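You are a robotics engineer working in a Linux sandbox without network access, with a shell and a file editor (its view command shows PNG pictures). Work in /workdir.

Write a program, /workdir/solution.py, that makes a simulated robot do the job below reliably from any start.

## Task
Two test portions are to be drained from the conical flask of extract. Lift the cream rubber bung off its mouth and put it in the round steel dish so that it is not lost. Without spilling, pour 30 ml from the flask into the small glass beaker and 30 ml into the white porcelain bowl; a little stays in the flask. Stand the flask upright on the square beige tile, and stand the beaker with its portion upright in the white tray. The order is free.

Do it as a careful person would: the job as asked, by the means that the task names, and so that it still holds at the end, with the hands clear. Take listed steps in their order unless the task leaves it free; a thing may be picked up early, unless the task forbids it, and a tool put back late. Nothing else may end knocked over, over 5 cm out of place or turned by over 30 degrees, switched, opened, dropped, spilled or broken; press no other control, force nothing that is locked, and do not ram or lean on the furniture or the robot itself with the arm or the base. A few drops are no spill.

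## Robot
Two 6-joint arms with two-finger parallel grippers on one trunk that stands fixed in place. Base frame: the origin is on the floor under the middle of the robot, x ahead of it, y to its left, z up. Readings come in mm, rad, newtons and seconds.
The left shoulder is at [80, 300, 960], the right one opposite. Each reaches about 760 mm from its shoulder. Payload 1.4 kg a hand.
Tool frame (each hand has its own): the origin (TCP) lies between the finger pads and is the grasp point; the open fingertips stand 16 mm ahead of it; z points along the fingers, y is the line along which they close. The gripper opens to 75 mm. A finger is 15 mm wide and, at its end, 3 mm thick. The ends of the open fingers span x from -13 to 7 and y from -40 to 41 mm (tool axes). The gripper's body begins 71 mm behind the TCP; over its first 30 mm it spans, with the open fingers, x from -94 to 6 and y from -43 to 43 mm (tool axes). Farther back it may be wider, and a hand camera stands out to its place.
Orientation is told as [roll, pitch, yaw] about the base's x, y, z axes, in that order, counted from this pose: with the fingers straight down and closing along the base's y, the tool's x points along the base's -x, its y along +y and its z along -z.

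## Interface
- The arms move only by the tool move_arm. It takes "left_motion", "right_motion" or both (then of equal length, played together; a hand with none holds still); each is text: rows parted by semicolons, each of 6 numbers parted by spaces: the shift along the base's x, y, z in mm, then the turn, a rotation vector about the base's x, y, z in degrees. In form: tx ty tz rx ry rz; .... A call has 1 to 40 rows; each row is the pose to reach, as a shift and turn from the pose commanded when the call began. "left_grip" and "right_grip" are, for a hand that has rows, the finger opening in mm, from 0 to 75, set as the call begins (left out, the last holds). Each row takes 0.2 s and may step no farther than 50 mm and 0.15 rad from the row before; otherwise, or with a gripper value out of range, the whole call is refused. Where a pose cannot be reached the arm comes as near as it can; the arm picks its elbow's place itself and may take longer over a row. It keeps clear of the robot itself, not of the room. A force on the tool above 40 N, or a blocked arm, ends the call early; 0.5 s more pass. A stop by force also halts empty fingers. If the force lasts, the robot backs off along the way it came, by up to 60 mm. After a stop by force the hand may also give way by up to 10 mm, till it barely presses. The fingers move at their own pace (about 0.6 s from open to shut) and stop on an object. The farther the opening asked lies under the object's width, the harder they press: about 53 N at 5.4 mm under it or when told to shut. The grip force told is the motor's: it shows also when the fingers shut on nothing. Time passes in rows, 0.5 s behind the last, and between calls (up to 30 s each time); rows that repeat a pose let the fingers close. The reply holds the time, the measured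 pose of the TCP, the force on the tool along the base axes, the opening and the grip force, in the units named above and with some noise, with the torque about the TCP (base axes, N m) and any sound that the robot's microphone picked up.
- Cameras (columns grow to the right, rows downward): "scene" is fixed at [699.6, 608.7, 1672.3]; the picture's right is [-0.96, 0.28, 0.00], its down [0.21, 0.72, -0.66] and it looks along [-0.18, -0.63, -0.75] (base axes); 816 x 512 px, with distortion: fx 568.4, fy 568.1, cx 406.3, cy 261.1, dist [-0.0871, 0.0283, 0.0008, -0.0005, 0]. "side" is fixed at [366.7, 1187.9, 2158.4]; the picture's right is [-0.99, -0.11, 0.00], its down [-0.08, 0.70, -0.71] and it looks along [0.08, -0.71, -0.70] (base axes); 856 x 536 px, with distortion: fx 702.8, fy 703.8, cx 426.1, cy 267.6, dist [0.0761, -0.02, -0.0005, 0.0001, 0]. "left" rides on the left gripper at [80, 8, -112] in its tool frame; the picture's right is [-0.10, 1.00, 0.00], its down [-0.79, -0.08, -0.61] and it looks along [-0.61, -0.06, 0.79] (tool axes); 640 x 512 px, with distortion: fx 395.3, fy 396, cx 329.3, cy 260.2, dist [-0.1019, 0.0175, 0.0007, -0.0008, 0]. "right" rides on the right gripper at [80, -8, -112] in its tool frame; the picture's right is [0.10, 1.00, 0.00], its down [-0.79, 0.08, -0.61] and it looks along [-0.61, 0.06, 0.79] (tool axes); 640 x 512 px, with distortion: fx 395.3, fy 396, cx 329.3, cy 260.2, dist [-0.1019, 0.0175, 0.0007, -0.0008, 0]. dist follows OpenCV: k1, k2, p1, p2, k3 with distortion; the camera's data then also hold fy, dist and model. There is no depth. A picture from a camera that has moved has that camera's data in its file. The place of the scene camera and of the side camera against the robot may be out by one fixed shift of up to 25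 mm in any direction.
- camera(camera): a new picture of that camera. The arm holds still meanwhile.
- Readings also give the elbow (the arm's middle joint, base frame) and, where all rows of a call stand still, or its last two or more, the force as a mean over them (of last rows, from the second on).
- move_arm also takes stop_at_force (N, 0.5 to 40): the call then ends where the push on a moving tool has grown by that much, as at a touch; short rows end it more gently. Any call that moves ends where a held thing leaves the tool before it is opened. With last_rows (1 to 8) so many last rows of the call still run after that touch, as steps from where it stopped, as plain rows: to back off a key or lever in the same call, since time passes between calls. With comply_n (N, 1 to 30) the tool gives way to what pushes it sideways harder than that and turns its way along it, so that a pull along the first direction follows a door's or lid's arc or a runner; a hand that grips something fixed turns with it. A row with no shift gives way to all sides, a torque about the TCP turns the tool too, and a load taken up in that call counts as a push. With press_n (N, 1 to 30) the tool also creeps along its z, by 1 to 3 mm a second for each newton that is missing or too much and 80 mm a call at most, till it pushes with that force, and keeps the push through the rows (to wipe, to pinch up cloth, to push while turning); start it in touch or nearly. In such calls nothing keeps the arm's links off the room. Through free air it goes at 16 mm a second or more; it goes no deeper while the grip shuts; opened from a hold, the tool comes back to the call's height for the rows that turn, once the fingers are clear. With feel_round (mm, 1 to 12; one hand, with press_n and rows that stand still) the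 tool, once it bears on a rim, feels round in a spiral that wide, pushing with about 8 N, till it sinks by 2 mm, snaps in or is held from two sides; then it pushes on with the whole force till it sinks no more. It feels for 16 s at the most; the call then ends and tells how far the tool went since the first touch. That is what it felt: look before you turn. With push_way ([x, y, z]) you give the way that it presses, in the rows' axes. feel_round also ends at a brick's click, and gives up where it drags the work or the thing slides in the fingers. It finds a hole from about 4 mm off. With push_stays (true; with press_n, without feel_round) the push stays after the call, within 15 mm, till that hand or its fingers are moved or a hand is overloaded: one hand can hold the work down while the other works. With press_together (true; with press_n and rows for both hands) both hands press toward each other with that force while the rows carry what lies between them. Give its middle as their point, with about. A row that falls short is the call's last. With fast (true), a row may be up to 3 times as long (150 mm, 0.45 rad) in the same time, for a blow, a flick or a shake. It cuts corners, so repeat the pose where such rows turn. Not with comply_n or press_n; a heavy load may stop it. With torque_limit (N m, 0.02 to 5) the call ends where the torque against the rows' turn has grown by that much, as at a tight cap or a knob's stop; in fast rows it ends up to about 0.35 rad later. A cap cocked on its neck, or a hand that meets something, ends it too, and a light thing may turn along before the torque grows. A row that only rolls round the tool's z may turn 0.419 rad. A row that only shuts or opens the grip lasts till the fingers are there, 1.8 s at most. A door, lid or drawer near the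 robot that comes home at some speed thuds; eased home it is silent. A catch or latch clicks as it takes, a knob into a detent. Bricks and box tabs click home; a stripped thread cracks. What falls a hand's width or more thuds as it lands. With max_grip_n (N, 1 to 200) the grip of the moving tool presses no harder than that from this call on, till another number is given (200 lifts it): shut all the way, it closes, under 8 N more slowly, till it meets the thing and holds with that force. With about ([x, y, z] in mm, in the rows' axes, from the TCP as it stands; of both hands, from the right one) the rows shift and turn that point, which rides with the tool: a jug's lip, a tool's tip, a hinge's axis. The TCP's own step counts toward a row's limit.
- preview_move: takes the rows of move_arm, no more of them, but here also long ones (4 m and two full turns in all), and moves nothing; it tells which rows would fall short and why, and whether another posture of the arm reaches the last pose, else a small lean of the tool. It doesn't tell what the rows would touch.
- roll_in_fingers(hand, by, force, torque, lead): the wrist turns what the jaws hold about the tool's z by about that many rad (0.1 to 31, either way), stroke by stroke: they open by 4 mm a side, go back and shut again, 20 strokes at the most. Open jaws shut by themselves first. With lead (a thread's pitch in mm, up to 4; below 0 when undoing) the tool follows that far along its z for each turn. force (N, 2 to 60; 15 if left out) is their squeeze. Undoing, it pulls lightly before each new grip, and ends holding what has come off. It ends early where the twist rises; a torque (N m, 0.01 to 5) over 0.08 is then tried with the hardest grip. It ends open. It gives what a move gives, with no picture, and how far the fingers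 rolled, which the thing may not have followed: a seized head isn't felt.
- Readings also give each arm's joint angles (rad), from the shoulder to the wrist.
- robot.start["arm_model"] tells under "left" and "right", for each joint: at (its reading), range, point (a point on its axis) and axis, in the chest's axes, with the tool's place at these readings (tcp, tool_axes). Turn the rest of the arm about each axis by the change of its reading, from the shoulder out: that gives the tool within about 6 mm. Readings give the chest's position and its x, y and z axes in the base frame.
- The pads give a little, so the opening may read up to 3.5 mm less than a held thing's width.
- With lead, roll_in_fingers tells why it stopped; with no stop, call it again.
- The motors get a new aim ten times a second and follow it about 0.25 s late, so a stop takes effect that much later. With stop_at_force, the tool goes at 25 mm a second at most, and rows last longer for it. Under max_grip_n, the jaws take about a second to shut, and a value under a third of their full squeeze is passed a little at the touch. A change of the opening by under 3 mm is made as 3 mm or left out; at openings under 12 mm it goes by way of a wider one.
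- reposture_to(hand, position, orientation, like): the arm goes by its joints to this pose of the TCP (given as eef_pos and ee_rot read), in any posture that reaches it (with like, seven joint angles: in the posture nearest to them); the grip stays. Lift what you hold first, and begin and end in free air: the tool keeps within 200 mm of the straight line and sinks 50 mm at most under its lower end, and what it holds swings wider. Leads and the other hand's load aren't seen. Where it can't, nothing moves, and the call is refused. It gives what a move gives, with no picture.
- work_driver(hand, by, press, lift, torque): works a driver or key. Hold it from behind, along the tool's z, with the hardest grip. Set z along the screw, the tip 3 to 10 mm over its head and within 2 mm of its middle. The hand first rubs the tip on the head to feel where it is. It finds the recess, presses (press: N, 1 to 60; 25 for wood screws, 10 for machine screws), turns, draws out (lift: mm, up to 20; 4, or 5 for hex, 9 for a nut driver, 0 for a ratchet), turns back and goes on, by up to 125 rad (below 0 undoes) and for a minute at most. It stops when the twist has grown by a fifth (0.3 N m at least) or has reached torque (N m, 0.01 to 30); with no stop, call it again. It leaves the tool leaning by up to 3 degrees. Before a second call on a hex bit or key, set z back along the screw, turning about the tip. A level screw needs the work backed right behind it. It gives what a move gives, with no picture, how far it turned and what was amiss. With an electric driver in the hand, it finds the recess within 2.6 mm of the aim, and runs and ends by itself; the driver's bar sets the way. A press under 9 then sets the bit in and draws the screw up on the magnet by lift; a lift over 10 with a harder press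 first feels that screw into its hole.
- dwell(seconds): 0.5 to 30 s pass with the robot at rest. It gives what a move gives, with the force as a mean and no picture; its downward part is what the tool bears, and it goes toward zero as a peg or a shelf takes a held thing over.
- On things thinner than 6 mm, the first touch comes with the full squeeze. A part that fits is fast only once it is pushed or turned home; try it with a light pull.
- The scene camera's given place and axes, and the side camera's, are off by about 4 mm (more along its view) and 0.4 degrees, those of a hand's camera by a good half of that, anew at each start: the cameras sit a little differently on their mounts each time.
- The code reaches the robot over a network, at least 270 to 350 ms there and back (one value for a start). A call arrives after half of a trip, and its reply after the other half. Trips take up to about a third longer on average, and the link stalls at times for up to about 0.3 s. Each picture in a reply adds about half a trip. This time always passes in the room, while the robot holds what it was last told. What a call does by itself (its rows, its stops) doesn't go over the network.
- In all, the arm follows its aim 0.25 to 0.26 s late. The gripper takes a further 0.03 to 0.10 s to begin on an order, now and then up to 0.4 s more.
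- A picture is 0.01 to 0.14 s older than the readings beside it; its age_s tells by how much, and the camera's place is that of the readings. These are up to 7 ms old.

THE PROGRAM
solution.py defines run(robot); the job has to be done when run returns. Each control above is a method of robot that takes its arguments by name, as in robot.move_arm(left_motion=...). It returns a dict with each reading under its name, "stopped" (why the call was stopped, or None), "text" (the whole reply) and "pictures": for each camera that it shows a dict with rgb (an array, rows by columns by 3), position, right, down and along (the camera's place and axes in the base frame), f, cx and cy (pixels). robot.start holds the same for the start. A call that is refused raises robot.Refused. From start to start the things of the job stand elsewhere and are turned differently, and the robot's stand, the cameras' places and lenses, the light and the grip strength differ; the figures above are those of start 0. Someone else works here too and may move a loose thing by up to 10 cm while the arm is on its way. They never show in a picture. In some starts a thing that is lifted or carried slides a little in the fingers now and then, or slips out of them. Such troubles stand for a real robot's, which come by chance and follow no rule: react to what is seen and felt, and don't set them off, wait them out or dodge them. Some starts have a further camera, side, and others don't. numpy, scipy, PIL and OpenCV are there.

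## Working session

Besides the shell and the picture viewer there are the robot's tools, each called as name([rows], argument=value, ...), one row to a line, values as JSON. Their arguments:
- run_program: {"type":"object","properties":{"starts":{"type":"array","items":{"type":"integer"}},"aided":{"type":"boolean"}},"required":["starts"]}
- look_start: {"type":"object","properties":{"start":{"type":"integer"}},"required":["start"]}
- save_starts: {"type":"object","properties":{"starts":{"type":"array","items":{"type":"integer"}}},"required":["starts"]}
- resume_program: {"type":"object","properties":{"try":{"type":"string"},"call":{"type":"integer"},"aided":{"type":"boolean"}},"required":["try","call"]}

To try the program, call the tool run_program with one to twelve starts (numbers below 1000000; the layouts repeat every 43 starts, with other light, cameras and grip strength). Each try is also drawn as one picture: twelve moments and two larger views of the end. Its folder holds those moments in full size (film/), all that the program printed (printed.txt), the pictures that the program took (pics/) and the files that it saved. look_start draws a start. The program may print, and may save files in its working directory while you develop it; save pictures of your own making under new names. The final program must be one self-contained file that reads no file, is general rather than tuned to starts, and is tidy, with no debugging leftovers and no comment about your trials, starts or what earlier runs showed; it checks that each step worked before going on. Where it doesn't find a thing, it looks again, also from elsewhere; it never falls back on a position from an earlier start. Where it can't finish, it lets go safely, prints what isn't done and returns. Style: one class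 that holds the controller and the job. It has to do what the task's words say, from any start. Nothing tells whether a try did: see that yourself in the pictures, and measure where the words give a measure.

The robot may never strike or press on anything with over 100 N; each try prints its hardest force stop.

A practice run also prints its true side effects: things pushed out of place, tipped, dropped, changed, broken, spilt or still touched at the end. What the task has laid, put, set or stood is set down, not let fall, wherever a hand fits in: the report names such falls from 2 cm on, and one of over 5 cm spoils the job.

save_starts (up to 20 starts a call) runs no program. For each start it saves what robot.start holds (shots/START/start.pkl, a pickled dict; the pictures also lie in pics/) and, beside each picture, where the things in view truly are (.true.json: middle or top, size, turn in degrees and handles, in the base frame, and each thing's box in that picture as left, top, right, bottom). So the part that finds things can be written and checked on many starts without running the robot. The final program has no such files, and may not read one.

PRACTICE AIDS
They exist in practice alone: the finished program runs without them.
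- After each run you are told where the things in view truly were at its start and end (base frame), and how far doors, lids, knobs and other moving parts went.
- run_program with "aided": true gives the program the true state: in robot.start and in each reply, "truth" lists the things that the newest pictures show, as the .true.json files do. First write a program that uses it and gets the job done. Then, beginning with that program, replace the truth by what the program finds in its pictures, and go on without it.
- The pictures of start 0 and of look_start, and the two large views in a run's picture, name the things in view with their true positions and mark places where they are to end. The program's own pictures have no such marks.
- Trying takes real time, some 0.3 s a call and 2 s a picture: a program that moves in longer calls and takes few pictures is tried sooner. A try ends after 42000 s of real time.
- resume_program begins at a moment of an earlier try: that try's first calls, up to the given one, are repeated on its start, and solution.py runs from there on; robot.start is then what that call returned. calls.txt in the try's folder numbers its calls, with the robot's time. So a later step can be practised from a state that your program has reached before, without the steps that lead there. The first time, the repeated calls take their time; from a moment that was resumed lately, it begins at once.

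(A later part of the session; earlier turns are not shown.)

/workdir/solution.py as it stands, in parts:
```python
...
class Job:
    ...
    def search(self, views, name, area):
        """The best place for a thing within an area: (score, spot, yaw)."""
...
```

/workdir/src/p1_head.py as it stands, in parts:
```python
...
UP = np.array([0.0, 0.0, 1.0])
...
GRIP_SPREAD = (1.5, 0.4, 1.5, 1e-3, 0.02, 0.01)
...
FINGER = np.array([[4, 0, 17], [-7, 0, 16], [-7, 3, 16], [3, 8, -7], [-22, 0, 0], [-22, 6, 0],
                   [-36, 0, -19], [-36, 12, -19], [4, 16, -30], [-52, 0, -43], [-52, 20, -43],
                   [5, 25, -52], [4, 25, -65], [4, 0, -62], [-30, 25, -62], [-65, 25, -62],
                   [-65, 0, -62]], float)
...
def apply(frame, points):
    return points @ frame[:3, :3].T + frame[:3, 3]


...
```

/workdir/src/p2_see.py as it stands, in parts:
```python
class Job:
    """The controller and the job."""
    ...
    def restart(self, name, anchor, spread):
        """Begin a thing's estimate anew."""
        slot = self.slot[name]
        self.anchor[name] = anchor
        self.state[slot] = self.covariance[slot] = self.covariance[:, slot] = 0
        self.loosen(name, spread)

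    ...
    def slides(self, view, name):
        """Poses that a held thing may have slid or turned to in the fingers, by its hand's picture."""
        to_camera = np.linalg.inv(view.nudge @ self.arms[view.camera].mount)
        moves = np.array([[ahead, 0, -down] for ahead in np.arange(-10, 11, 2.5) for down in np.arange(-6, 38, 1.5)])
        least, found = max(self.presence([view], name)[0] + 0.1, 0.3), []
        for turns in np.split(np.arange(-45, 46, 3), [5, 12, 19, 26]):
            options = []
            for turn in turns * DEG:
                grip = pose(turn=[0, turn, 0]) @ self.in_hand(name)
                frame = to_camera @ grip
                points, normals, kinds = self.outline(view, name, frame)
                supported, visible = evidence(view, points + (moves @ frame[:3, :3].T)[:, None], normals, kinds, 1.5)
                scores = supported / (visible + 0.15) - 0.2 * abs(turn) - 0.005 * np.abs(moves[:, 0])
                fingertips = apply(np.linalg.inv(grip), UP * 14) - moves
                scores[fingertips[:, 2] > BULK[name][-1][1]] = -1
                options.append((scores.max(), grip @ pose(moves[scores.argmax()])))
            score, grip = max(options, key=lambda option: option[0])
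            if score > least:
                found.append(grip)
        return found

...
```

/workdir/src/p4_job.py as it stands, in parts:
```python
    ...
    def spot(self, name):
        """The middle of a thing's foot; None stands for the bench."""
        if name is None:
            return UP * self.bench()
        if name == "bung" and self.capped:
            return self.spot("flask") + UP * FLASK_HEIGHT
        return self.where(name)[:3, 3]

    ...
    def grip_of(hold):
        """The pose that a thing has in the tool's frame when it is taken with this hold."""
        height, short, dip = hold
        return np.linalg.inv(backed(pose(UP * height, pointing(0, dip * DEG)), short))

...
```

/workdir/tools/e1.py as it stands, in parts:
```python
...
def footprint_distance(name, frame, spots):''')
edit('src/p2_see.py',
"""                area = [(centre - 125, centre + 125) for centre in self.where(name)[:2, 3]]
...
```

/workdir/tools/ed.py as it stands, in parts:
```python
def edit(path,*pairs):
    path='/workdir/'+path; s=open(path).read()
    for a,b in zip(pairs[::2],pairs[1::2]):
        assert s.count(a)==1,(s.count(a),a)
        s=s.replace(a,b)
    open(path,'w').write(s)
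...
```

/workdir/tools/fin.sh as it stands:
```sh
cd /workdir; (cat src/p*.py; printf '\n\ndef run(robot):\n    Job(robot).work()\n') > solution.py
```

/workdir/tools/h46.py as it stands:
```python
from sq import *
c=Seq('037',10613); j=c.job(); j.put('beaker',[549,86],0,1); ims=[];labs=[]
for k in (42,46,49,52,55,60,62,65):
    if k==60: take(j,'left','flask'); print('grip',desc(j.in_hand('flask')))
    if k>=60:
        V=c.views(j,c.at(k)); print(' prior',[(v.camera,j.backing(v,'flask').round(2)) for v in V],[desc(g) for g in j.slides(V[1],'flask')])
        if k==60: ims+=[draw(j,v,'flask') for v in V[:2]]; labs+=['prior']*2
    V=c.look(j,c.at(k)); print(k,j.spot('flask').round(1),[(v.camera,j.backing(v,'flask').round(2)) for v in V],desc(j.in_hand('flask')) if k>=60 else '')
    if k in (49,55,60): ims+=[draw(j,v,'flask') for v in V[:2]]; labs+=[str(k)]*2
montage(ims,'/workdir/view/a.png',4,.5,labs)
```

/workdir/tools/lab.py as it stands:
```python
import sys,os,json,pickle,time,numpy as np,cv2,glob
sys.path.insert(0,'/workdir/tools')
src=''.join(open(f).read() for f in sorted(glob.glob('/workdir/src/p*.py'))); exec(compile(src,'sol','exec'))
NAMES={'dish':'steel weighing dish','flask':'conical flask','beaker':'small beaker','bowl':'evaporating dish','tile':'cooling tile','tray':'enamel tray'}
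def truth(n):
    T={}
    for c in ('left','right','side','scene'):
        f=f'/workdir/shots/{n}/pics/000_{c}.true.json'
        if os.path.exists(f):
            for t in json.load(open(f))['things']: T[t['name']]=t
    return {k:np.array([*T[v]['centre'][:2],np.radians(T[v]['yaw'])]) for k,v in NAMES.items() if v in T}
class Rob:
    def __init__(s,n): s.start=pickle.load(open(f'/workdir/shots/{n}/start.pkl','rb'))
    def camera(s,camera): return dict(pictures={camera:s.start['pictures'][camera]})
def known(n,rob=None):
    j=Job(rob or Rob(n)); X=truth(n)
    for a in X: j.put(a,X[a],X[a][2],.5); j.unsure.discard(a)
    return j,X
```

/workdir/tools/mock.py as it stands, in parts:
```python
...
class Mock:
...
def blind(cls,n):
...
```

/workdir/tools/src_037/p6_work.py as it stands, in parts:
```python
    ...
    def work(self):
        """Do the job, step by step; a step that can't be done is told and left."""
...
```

View /workdir/view/a.png

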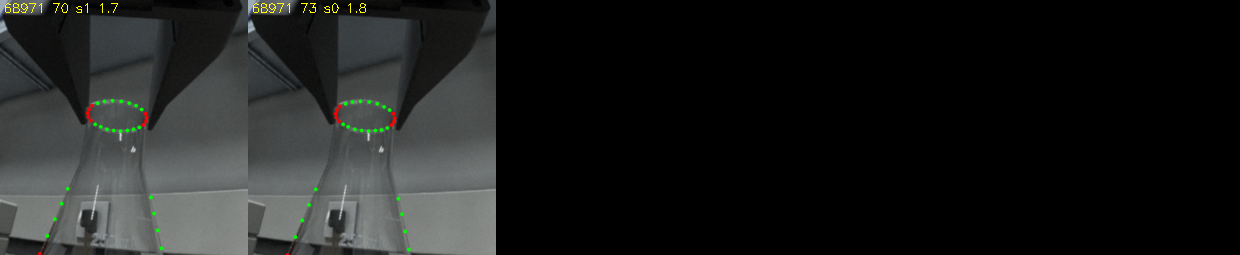

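```bash
cd /workdir/tools && export OMP_NUM_THREADS=1 OPENBLAS_NUM_THREADS=1 && python - <<'EOF'
from ed import *
edit('src/p2_see.py','apply(np.linalg.inv(grip), UP * 14) - moves','apply(np.linalg.inv(grip), FINGER[0]) - moves')
EOF
sed -i "s#glob.glob('/workdir/src/p\*.py')#glob.glob(os.environ.get('SRC','/workdir/src')+'/p*.py')#" lab.py; echo OLD; SRC=/workdir/tools/src_035 python c5.py | cut -c1-70; echo NEW; python c5.py | cut -c1-70; python h46.py | tail -7
```

```text
OLD
42 [-0.9 -0.  45.2] [np.float64(0.0), np.float64(0.0), np.float64(0.53
   False -> [-1.  0.  1.] -0 0.53 [np.float64(0.0), np.float64(0.0), n
40 [ 1.3  0.  46.7] [np.float64(0.0), np.float64(0.14), np.float64(0.3
   False -> [-1.  0.  0.] 0 0.38 [np.float64(0.0), np.float64(0.14), n
   [ 2. -0. 22.] 12 -> [ 2.  0. 23.] 11 0.6 [np.float64(0.34), np.floa
   [-3. -0. 19.] 3 -> [-5. -0. 20.] 1 0.62 [np.float64(0.01), np.float
   [-10.   0.  20.] -12 -> [-10.  -0.  24.] -2 0.63 [np.float64(0.45),
17827 [ 0.9  0.  55. ] [np.float64(0.0), np.float64(0.0), np.float64(0
   False -> [-2. -0. -0.] 1 0.49 [np.float64(0.1), np.float64(0.0), np
   [ 0. -0. 21.] 12 -> [-1.  0. 22.] 13 0.57 [np.float64(0.32), np.flo
   [-2.  0. 21.] 9 -> [-1.  0. 22.] 13 0.57 [np.float64(0.32), np.floa
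NEW
42 [-0.9 -0.  45.2] [np.float64(0.0), np.float64(0.0), np.float64(0.53
   False -> [-1.  0.  1.] -0 0.53 [np.float64(0.0), np.float64(0.0), n
40 [ 1.3  0.  46.7] [np.float64(0.0), np.float64(0.14), np.float64(0.3
   False -> [-1.  0.  0.] 0 0.38 [np.float64(0.0), np.float64(0.14), n
   [ 2. -0. 22.] 12 -> [ 2.  0. 23.] 11 0.6 [np.float64(0.34), np.floa
   [-3. -0. 19.] 3 -> [-5. -0. 20.] 1 0.62 [np.float64(0.01), np.float
   [-10.   0.  20.] -12 -> [-10.  -0.  24.] -2 0.63 [np.float64(0.45),
17827 [ 0.9  0.  55. ] [np.float64(0.0), np.float64(0.0), np.float64(0
   False -> [-2. -0. -0.] 1 0.49 [np.float64(0.1), np.float64(0.0), np
   [ 0. -0. 21.] 12 -> [-1.  0. 22.] 13 0.57 [np.float64(0.32), np.flo
   [-2.  0. 21.] 9 -> [-1.  0. 22.] 13 0.57 [np.float64(0.32), np.floa
grip h109 s4 d10
 prior [('scene', array([0.15, 0.48])), ('left', array([0.25, 0.49]))] ['h112 s-1 d10']
60 [735.6  56.9 813.3] [('scene', array([0.26, 0.51])), ('left', array([0.36, 0.52]))] h108 s3 d9
 prior [('scene', array([0.27, 0.46])), ('left', array([0.36, 0.52])), ('right', array([0.25, 0.53]))] []
62 [736.   56.4 813.1] [('scene', array([0.29, 0.48])), ('left', array([0.34, 0.51])), ('right', array([0.3 , 0.53]))] h108 s3 d9
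 prior [('scene', array([0.29, 0.48])), ('left', array([0.34, 0.51])), ('right', array([0.3 , 0.53]))] []
65 [736.5  56.1 813.1] [('scene', array([0.29, 0.48])), ('left', array([0.32, 0.5 ])), ('right', array([0.3 , 0.52]))] h107 s3 d9
```

View /workdir/view/a.png

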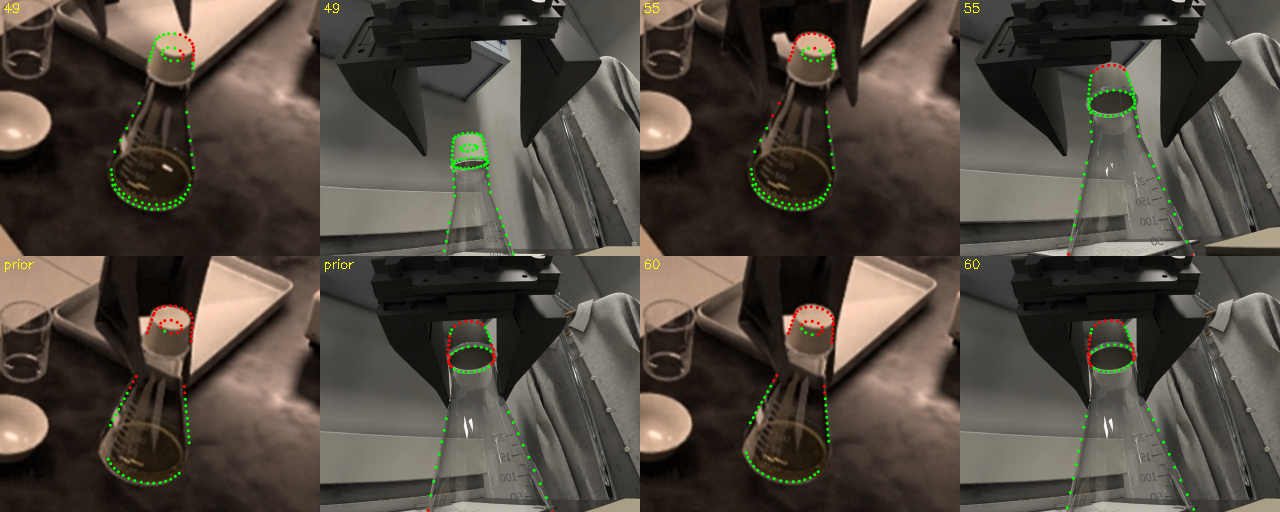

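```bash
cd /workdir/tools && export OMP_NUM_THREADS=1 OPENBLAS_NUM_THREADS=1 && cat > m13.py <<'EOF'
from mock import *
import io,contextlib
for arg in sys.argv[1:]:
    n,what=arg.split(','); n=int(n); r=Mock(n); out=[]
    class J(blind(Job,n)):
        done=False
        def check_hold(s,h):
            if s.arms[h].held==what and not s.done: s.done=True; s.restart(what,s.grip_of((147,2,-22) if what=='flask' else (70,2,-5)),GRIP_SPREAD)
            Job.check_hold(s,h)
        def retrace(s,h): x=Job.retrace(s,h); out.append('RETRACE %s'%x); return x
        def carry(s,h,name,*a):
            p=s.spot(name); Job.carry(s,h,name,*a); out.append('%s%s%s>%s'%(h[0].upper(),name[:2],p[:2].round().astype(int).tolist(),s.support[name] or (s.spot(name)[:2].round().astype(int).tolist())))
    f=io.StringIO()
    with contextlib.redirect_stdout(f): J(r).work()
    print(arg,*out,f.getvalue(),flush=True)
EOF
python m13.py 35,flask 0,flask 3,beaker 25,flask
(python m1.py $(seq 0 21) > /tmp/a.txt 2>&1 & python m1.py $(seq 22 42) > /tmp/b.txt 2>&1; wait); cat /tmp/a.txt /tmp/b.txt | grep -c "done, with"; cat /tmp/a.txt /tmp/b.txt | grep -v "done, with" | cut -c1-300; python c5.py >/dev/null
```

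```text
35,flask Lbe[646, 106]>[604, 110] RETRACE True Lfl[751, 52]>[752, 52] Lfl[752, 52]>[532, -92] Rbu[532, -92]>dish Rfl[532, -92]>tile Lbe[604, 110]>tray the flask slid in the fingers; taking it anew
done, with 30 ml in the beaker and 28 ml in the bowl

0,flask Rbu[720, -63]>dish RETRACE True Rfl[720, -63]>[720, -63] Rfl[720, -63]>tile Lbe[580, 75]>tray the flask slid in the fingers; taking it anew
done, with 30 ml in the beaker and 28 ml in the bowl

3,beaker Rbu[682, -26]>dish Rfl[682, -26]>tile RETRACE True Lbe[634, 81]>[634, 81] Lbe[634, 81]>tray the beaker slid in the fingers; taking it anew
done, with 30 ml in the beaker and 28 ml in the bowl

25,flask Lbe[693, 122]>[705, 60] RETRACE True Lfl[805, 105]>[807, 104] Lfl[807, 104]>[735, -42] Rbu[735, -42]>dish Rfl[735, -42]>tile Lbe[705, 60]>tray the flask slid in the fingers; taking it anew
done, with 29 ml in the beaker and 28 ml in the bowl

43
```

View /workdir/view/a.png

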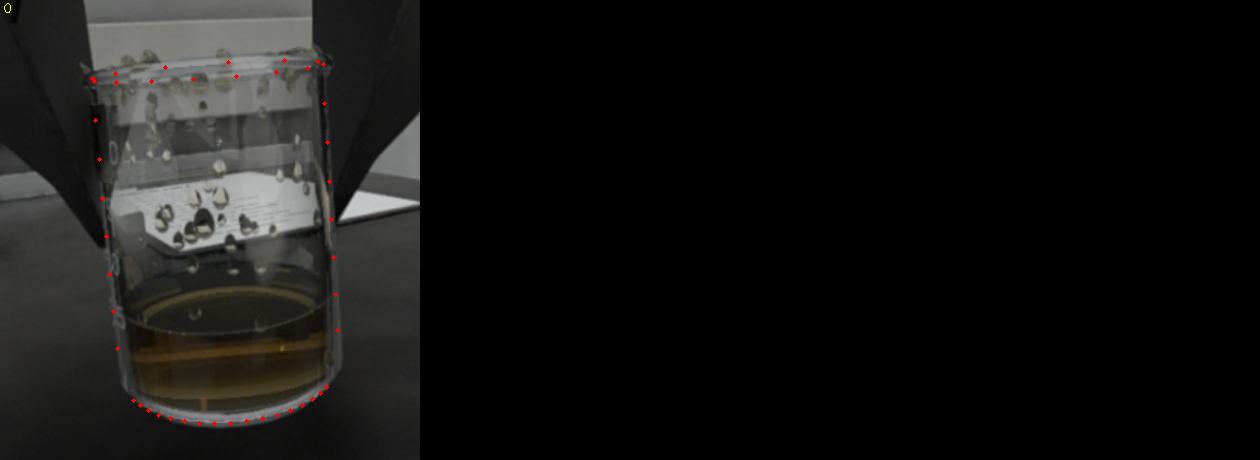

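```bash
cd /workdir && export OMP_NUM_THREADS=1 OPENBLAS_NUM_THREADS=1 && bash tools/fin.sh && python -c "import solution; print('ok')" && wc -l solution.py && ls runs && ls shots | tr '\n' ' '
```

```text
ok
1959 solution.py
003_start0
004_start0
005_start0
006_start0
007_start0
008_start15
008_start25
008_start27
008_start3
008_start31
008_start35
009_start15
009_start25
009_start27
009_start3
009_start31
009_start35
010_start0
010_start15
010_start18
010_start20
010_start24
010_start34
011_start0
011_start1
011_start15
011_start18
011_start20
011_start27
011_start29
011_start3
012_start0
012_start1
012_start12
012_start13
012_start15
012_start18
012_start24
012_start25
012_start27
012_start31
012_start5
012_start8
013_start15
014_start15
015_start0
015_start13
015_start15
015_start20
015_start24
015_start27
015_start31
015_start5
015_start6
015_start8
016_start45
016_start47
016_start48
016_start50
016_start52
016_start53
016_start54
016_start57
016_start59
016_start62
016_start66
016_start77
017_start55
017_start56
017_start64
017_start68
017_start69
017_start71
017_start73
017_start74
017_start76
017_start78
017_start81
017_start88
018_start0
019_start111
019_start44
019_start51
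019_start61
019_start64
019_start65
019_start68
019_start71
019_start73
019_start74
019_start76
019_start80
020_start116
020_start142
020_start154
020_start197
020_start87
020_start98
020_start99
021_start17827
021_start25651
021_start28217
021_start29086
021_start37760
021_start40
021_start41
021_start42
021_start43503
021_start45618
021_start69404
021_start80133
023_start29086
024_start69404
025_start42
026_start42
027_start0
027_start10
027_start14
027_start20
027_start22
027_start28217
027_start29
027_start29086
027_start3
027_start34
027_start37
027_start42
028_start0
029_start10613
029_start13192
029_start13519
029_start14957
029_start20583
029_start24494
029_start27499
029_start38793
029_start50021
029_start60220
029_start68796
029_start68854
031_start12928
031_start1650
031_start20661
031_start25292
031_start27804
031_start43764
031_start43849
031_start44852
031_start5523
031_start66135
031_start68874
031_start83218
033_start27276
033_start3501
033_start3707
033_start39253
033_start65978
033_start72551
033_start72713
033_start74679
033_start74954
033_start7755
033_start80285
033_start88352
035_start14815
035_start37299
035_start4645
035_start52301
035_start59867
035_start63843
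035_start68971
035_start69133
035_start71134
035_start9412
037_start10613
037_start3707
037_start37299
037_start72551
0 1 10 10613 11 12 12928 13 13192 13519 14 14815 14957 15 16 1650 17 17827 18 19 2 20 20583 20661 21 22 23 24 24494 25 25292 25651 26 27 27276 27499 27804 28 28217 29 29086 3 30 31 32 33 34 35 3501 36 37 3707 37299 37760 38 38793 39 39253 4 40 41 42 43503 43764 43849 44852 45618 4645 5 50021 52301 5523 59867 6 60220 63843 65978 66135 68796 68854 68874 68971 69133 69404 7 71134 72551 72713 74679 74954 7755 8 80133 80285 83218 88352 9 9412 
```

```bash
cd /workdir && diff -r tools/src_037 src | head -400
```

```text
diff -r tools/src_037/p1_head.py src/p1_head.py
55a56,57
> # How uncertain a thing's pose in the fingers is when it has just been taken.
> GRIP_SPREAD = (1.5, 0.4, 1.5, 1e-3, 0.02, 0.01)
354a357,377
> def flask_contour(eye, capped, filled, held):
>     """From near by, the flask shows its neck and lip too; from nearer still, the hand's shadow darkens the bung."""
>     distance = np.linalg.norm(eye - UP * FLASK_HEIGHT)
>     near, shaded = distance < 215, distance < 180
>     base, extract = ring(36.9, 1.8, LINE), ring(37, 8, AMBER, 36)
>     lip, top = ring(18.3, 136.8, LINE, 24), ring(15.8, 164, EDGE, 20)
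>     parts = [base[facing(base, eye) > 0.3], flanks((37.5, 22), (21.5, 90), eye, EDGE, 5 if filled and not near else 10)]
>     if filled:
>         parts.append(extract[facing(extract, eye) > -0.1])
>     if near and not held:
>         parts.append(flanks((17.2, 106), (17.2, 130), eye, EDGE, 4))
>     if not capped:
>         return np.vstack(parts + [lip])
>     parts += [top[(facing(top, eye) < 0) == (eye[2] > 164)], flanks((18.6, 142), (16.3, 161), eye, EDGE, 5)]
>     if near:
>         parts.append(lip[(facing(lip, eye) > 0) | (eye[2] < FLASK_HEIGHT)])
>     if not shaded:
>         parts.append(ring(9, 154, WHITE, 10))
>     return np.vstack(parts)
> 
> 
388,396c411
<     base, extract = ring(36.9, 1.8, LINE), ring(37, 8, AMBER, 36)
<     parts = [base[facing(base, eye) > 0.3], flanks((37.5, 22), (21.5, 90), eye, EDGE, 5 if filled else 10)]
<     if filled:
<         parts.append(extract[facing(extract, eye) > -0.1])
<     if not capped:
<         return np.vstack(parts + [ring(18.3, 136.8, LINE, 24)])
<     top = ring(15.8, 164, EDGE, 20)
<     skyline = (facing(top, eye) < 0) == (eye[2] > 164)
<     return np.vstack(parts + [top[skyline], flanks((18.6, 142), (16.3, 161), eye, EDGE, 5), ring(9, 154, WHITE, 10)])
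---
>     return flask_contour(eye, capped, filled, support in HANDS)
diff -r tools/src_037/p2_see.py src/p2_see.py
347a348,349
>                 fingertips = apply(np.linalg.inv(grip), FINGER[0]) - moves
>                 scores[fingertips[:, 2] > BULK[name][-1][1]] = -1
diff -r tools/src_037/p4_job.py src/p4_job.py
33c33
<     def stays(self, name, *hands, covered=False):
---
>     def stays(self, name, covered=False):
38c38
<         before, views = self.spot(name), self.look(*hands)
---
>         before, views = self.spot(name), self.look(*HANDS)
114c114
<             if not self.stays(mark, hand):
---
>             if not self.stays(mark):
167c167
<         self.restart(name, grip, [1.5, 0.4, 1.5, 1e-3, 0.02, 0.01])
---
>         self.restart(name, grip, GRIP_SPREAD)
179c179
<         self.look(hand)
---
>         self.look(*HANDS)
225c225
<         if not self.stays(support, *HANDS):
---
>         if not self.stays(support):
228c228
<         if self.stays(support, *HANDS, covered=True):
---
>         if self.stays(support, covered=True):
262c262,274
<                 or self.stand(hand, None, self.free_spots(arm.held, self.look(*HANDS))))
---
>                 or self.stand(hand, None, self.free_spots(arm.held, self.look(*HANDS))) or self.retrace(hand))
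> 
>     def retrace(self, hand):
>         """The last resort: put the held thing back just as it was taken, however it now seems to sit."""
>         arm = self.arms[hand]
>         support, frame = arm.origin
>         self.restart(arm.held, arm.grip, GRIP_SPREAD)
>         if not self.withdraw(hand):
>             return False
>         self.straight(hand, frame @ np.linalg.inv(arm.grip), speed=3, weight=0.0)
>         self.release(hand, support)
>         self.let_go(hand)
>         return True
286c298
<             if not (arrived and self.stays("dish", *HANDS)):
---
>             if not (arrived and self.stays("dish")):
290c302
<             if not self.stays("dish", hand, covered=True):
---
>             if not self.stays("dish", covered=True):
diff -r tools/src_037/p5_pour.py src/p5_pour.py
76c76
<         stayed = self.stays(plan.vessel, *HANDS, covered=covered)
---
>         stayed = self.stays(plan.vessel, covered)
219c219
<             self.look("right")
---
>             self.look(*HANDS)
```

```bash
cd /workdir && cp -r src tools/src_039 && cp solution.py tools/solution_039.py && python -c "
import random,os,re
used={int(re.search(r'start(\d+)',d).group(1)) for d in os.listdir('runs')}|{int(d) for d in os.listdir('shots')}
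r=random.SystemRandom()
out=[]
while len(out)<10:
    s=r.randrange(1000,99999)
    if s not in used and s%43 not in [o%43 for o in out]: out.append(s)
print(out,[o%43 for o in out])
"; grep -n "side" solution.py | head -30
```

```text
[30433, 68262, 85519, 33638, 73067, 92619, 83195, 23567, 12598, 52084] [32, 21, 35, 12, 10, 40, 33, 3, 42, 11]
59:# The portion (ml), and the inside of the two vessels as (height, radius).
68:# to the side of the fingers, the best first (degrees).
87:# Kinds of contour: bright inside and dark outside, a thin bright line, an edge of either sense;
88:# then the tints that the inside and the surroundings of a thing may have.
153:    """Tool axes for fingers that point along a heading, dip below level, and close sideways."""
268:def finger_points(opening, side):
269:    return (FINGER + [0, opening / 2, 0]) * [1, side, 1]
274:    corners = np.vstack([finger_points(opening, side) for side in (1, -1)])
319:    """The two side outlines of a cone between two (radius, height) circles."""
324:    for side in (1, -1):
325:        angle = np.arctan2(eye[1], eye[0]) + side * spread
328:                          np.tile([*(side * taper * out), side, kind], (count, 1))])
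332:def rectangle(half_sides, height, corner, kind, count):
333:    """Rows along the sides of a level rectangle, short of its corners."""
337:        reach = half_sides[1 - k % 2] - corner
338:        points = out * half_sides[k % 2] + np.outer(np.linspace(-reach, reach, count), along)
352:    """For each row of a level contour, the cosine between its outward side and the eye."""
401:        sides = flanks((25.8, 6), (25.8, 60), eye, STEP, 12) * [1, 1, 1, -1, -1, -1, 1]
402:        return np.vstack([sides, ring(27, 70.9, EDGE, 12)])
404:        rim, sides = ring(26.3, 70.9, LINE, 28), flanks((25.8, 10), (25.8, 62), eye, EDGE, 7)
407:            return np.vstack([rim, base, sides] if np.hypot(*eye[:2]) < 170 else [rim, base])
409:            return np.vstack([rim[::2], sides, foot[facing(foot, eye) > 0.3]])
410:        return np.vstack([rim, sides, base[facing(base, eye) > 0.3], extract[facing(extract, eye) > 0.6]])
417:    for side in (1, -1):
419:            corners = (edge + [0, opening / 2, 0]) * [1, side, 1]
423:                rows.append(np.c_[points, np.tile([*(side * (start - end) / 30), STEP], (count, 1))])
449:    """Values of an image at pixels; zero outside."""
536:    """Pixels of a vessel's inner wall: a row for each level, a column for each turn from its nearest side."""
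592:    """Level distance from spots to the footprint of a thing; negative inside."""
601:    aside = footprint_distance(name, frame, balls)
```

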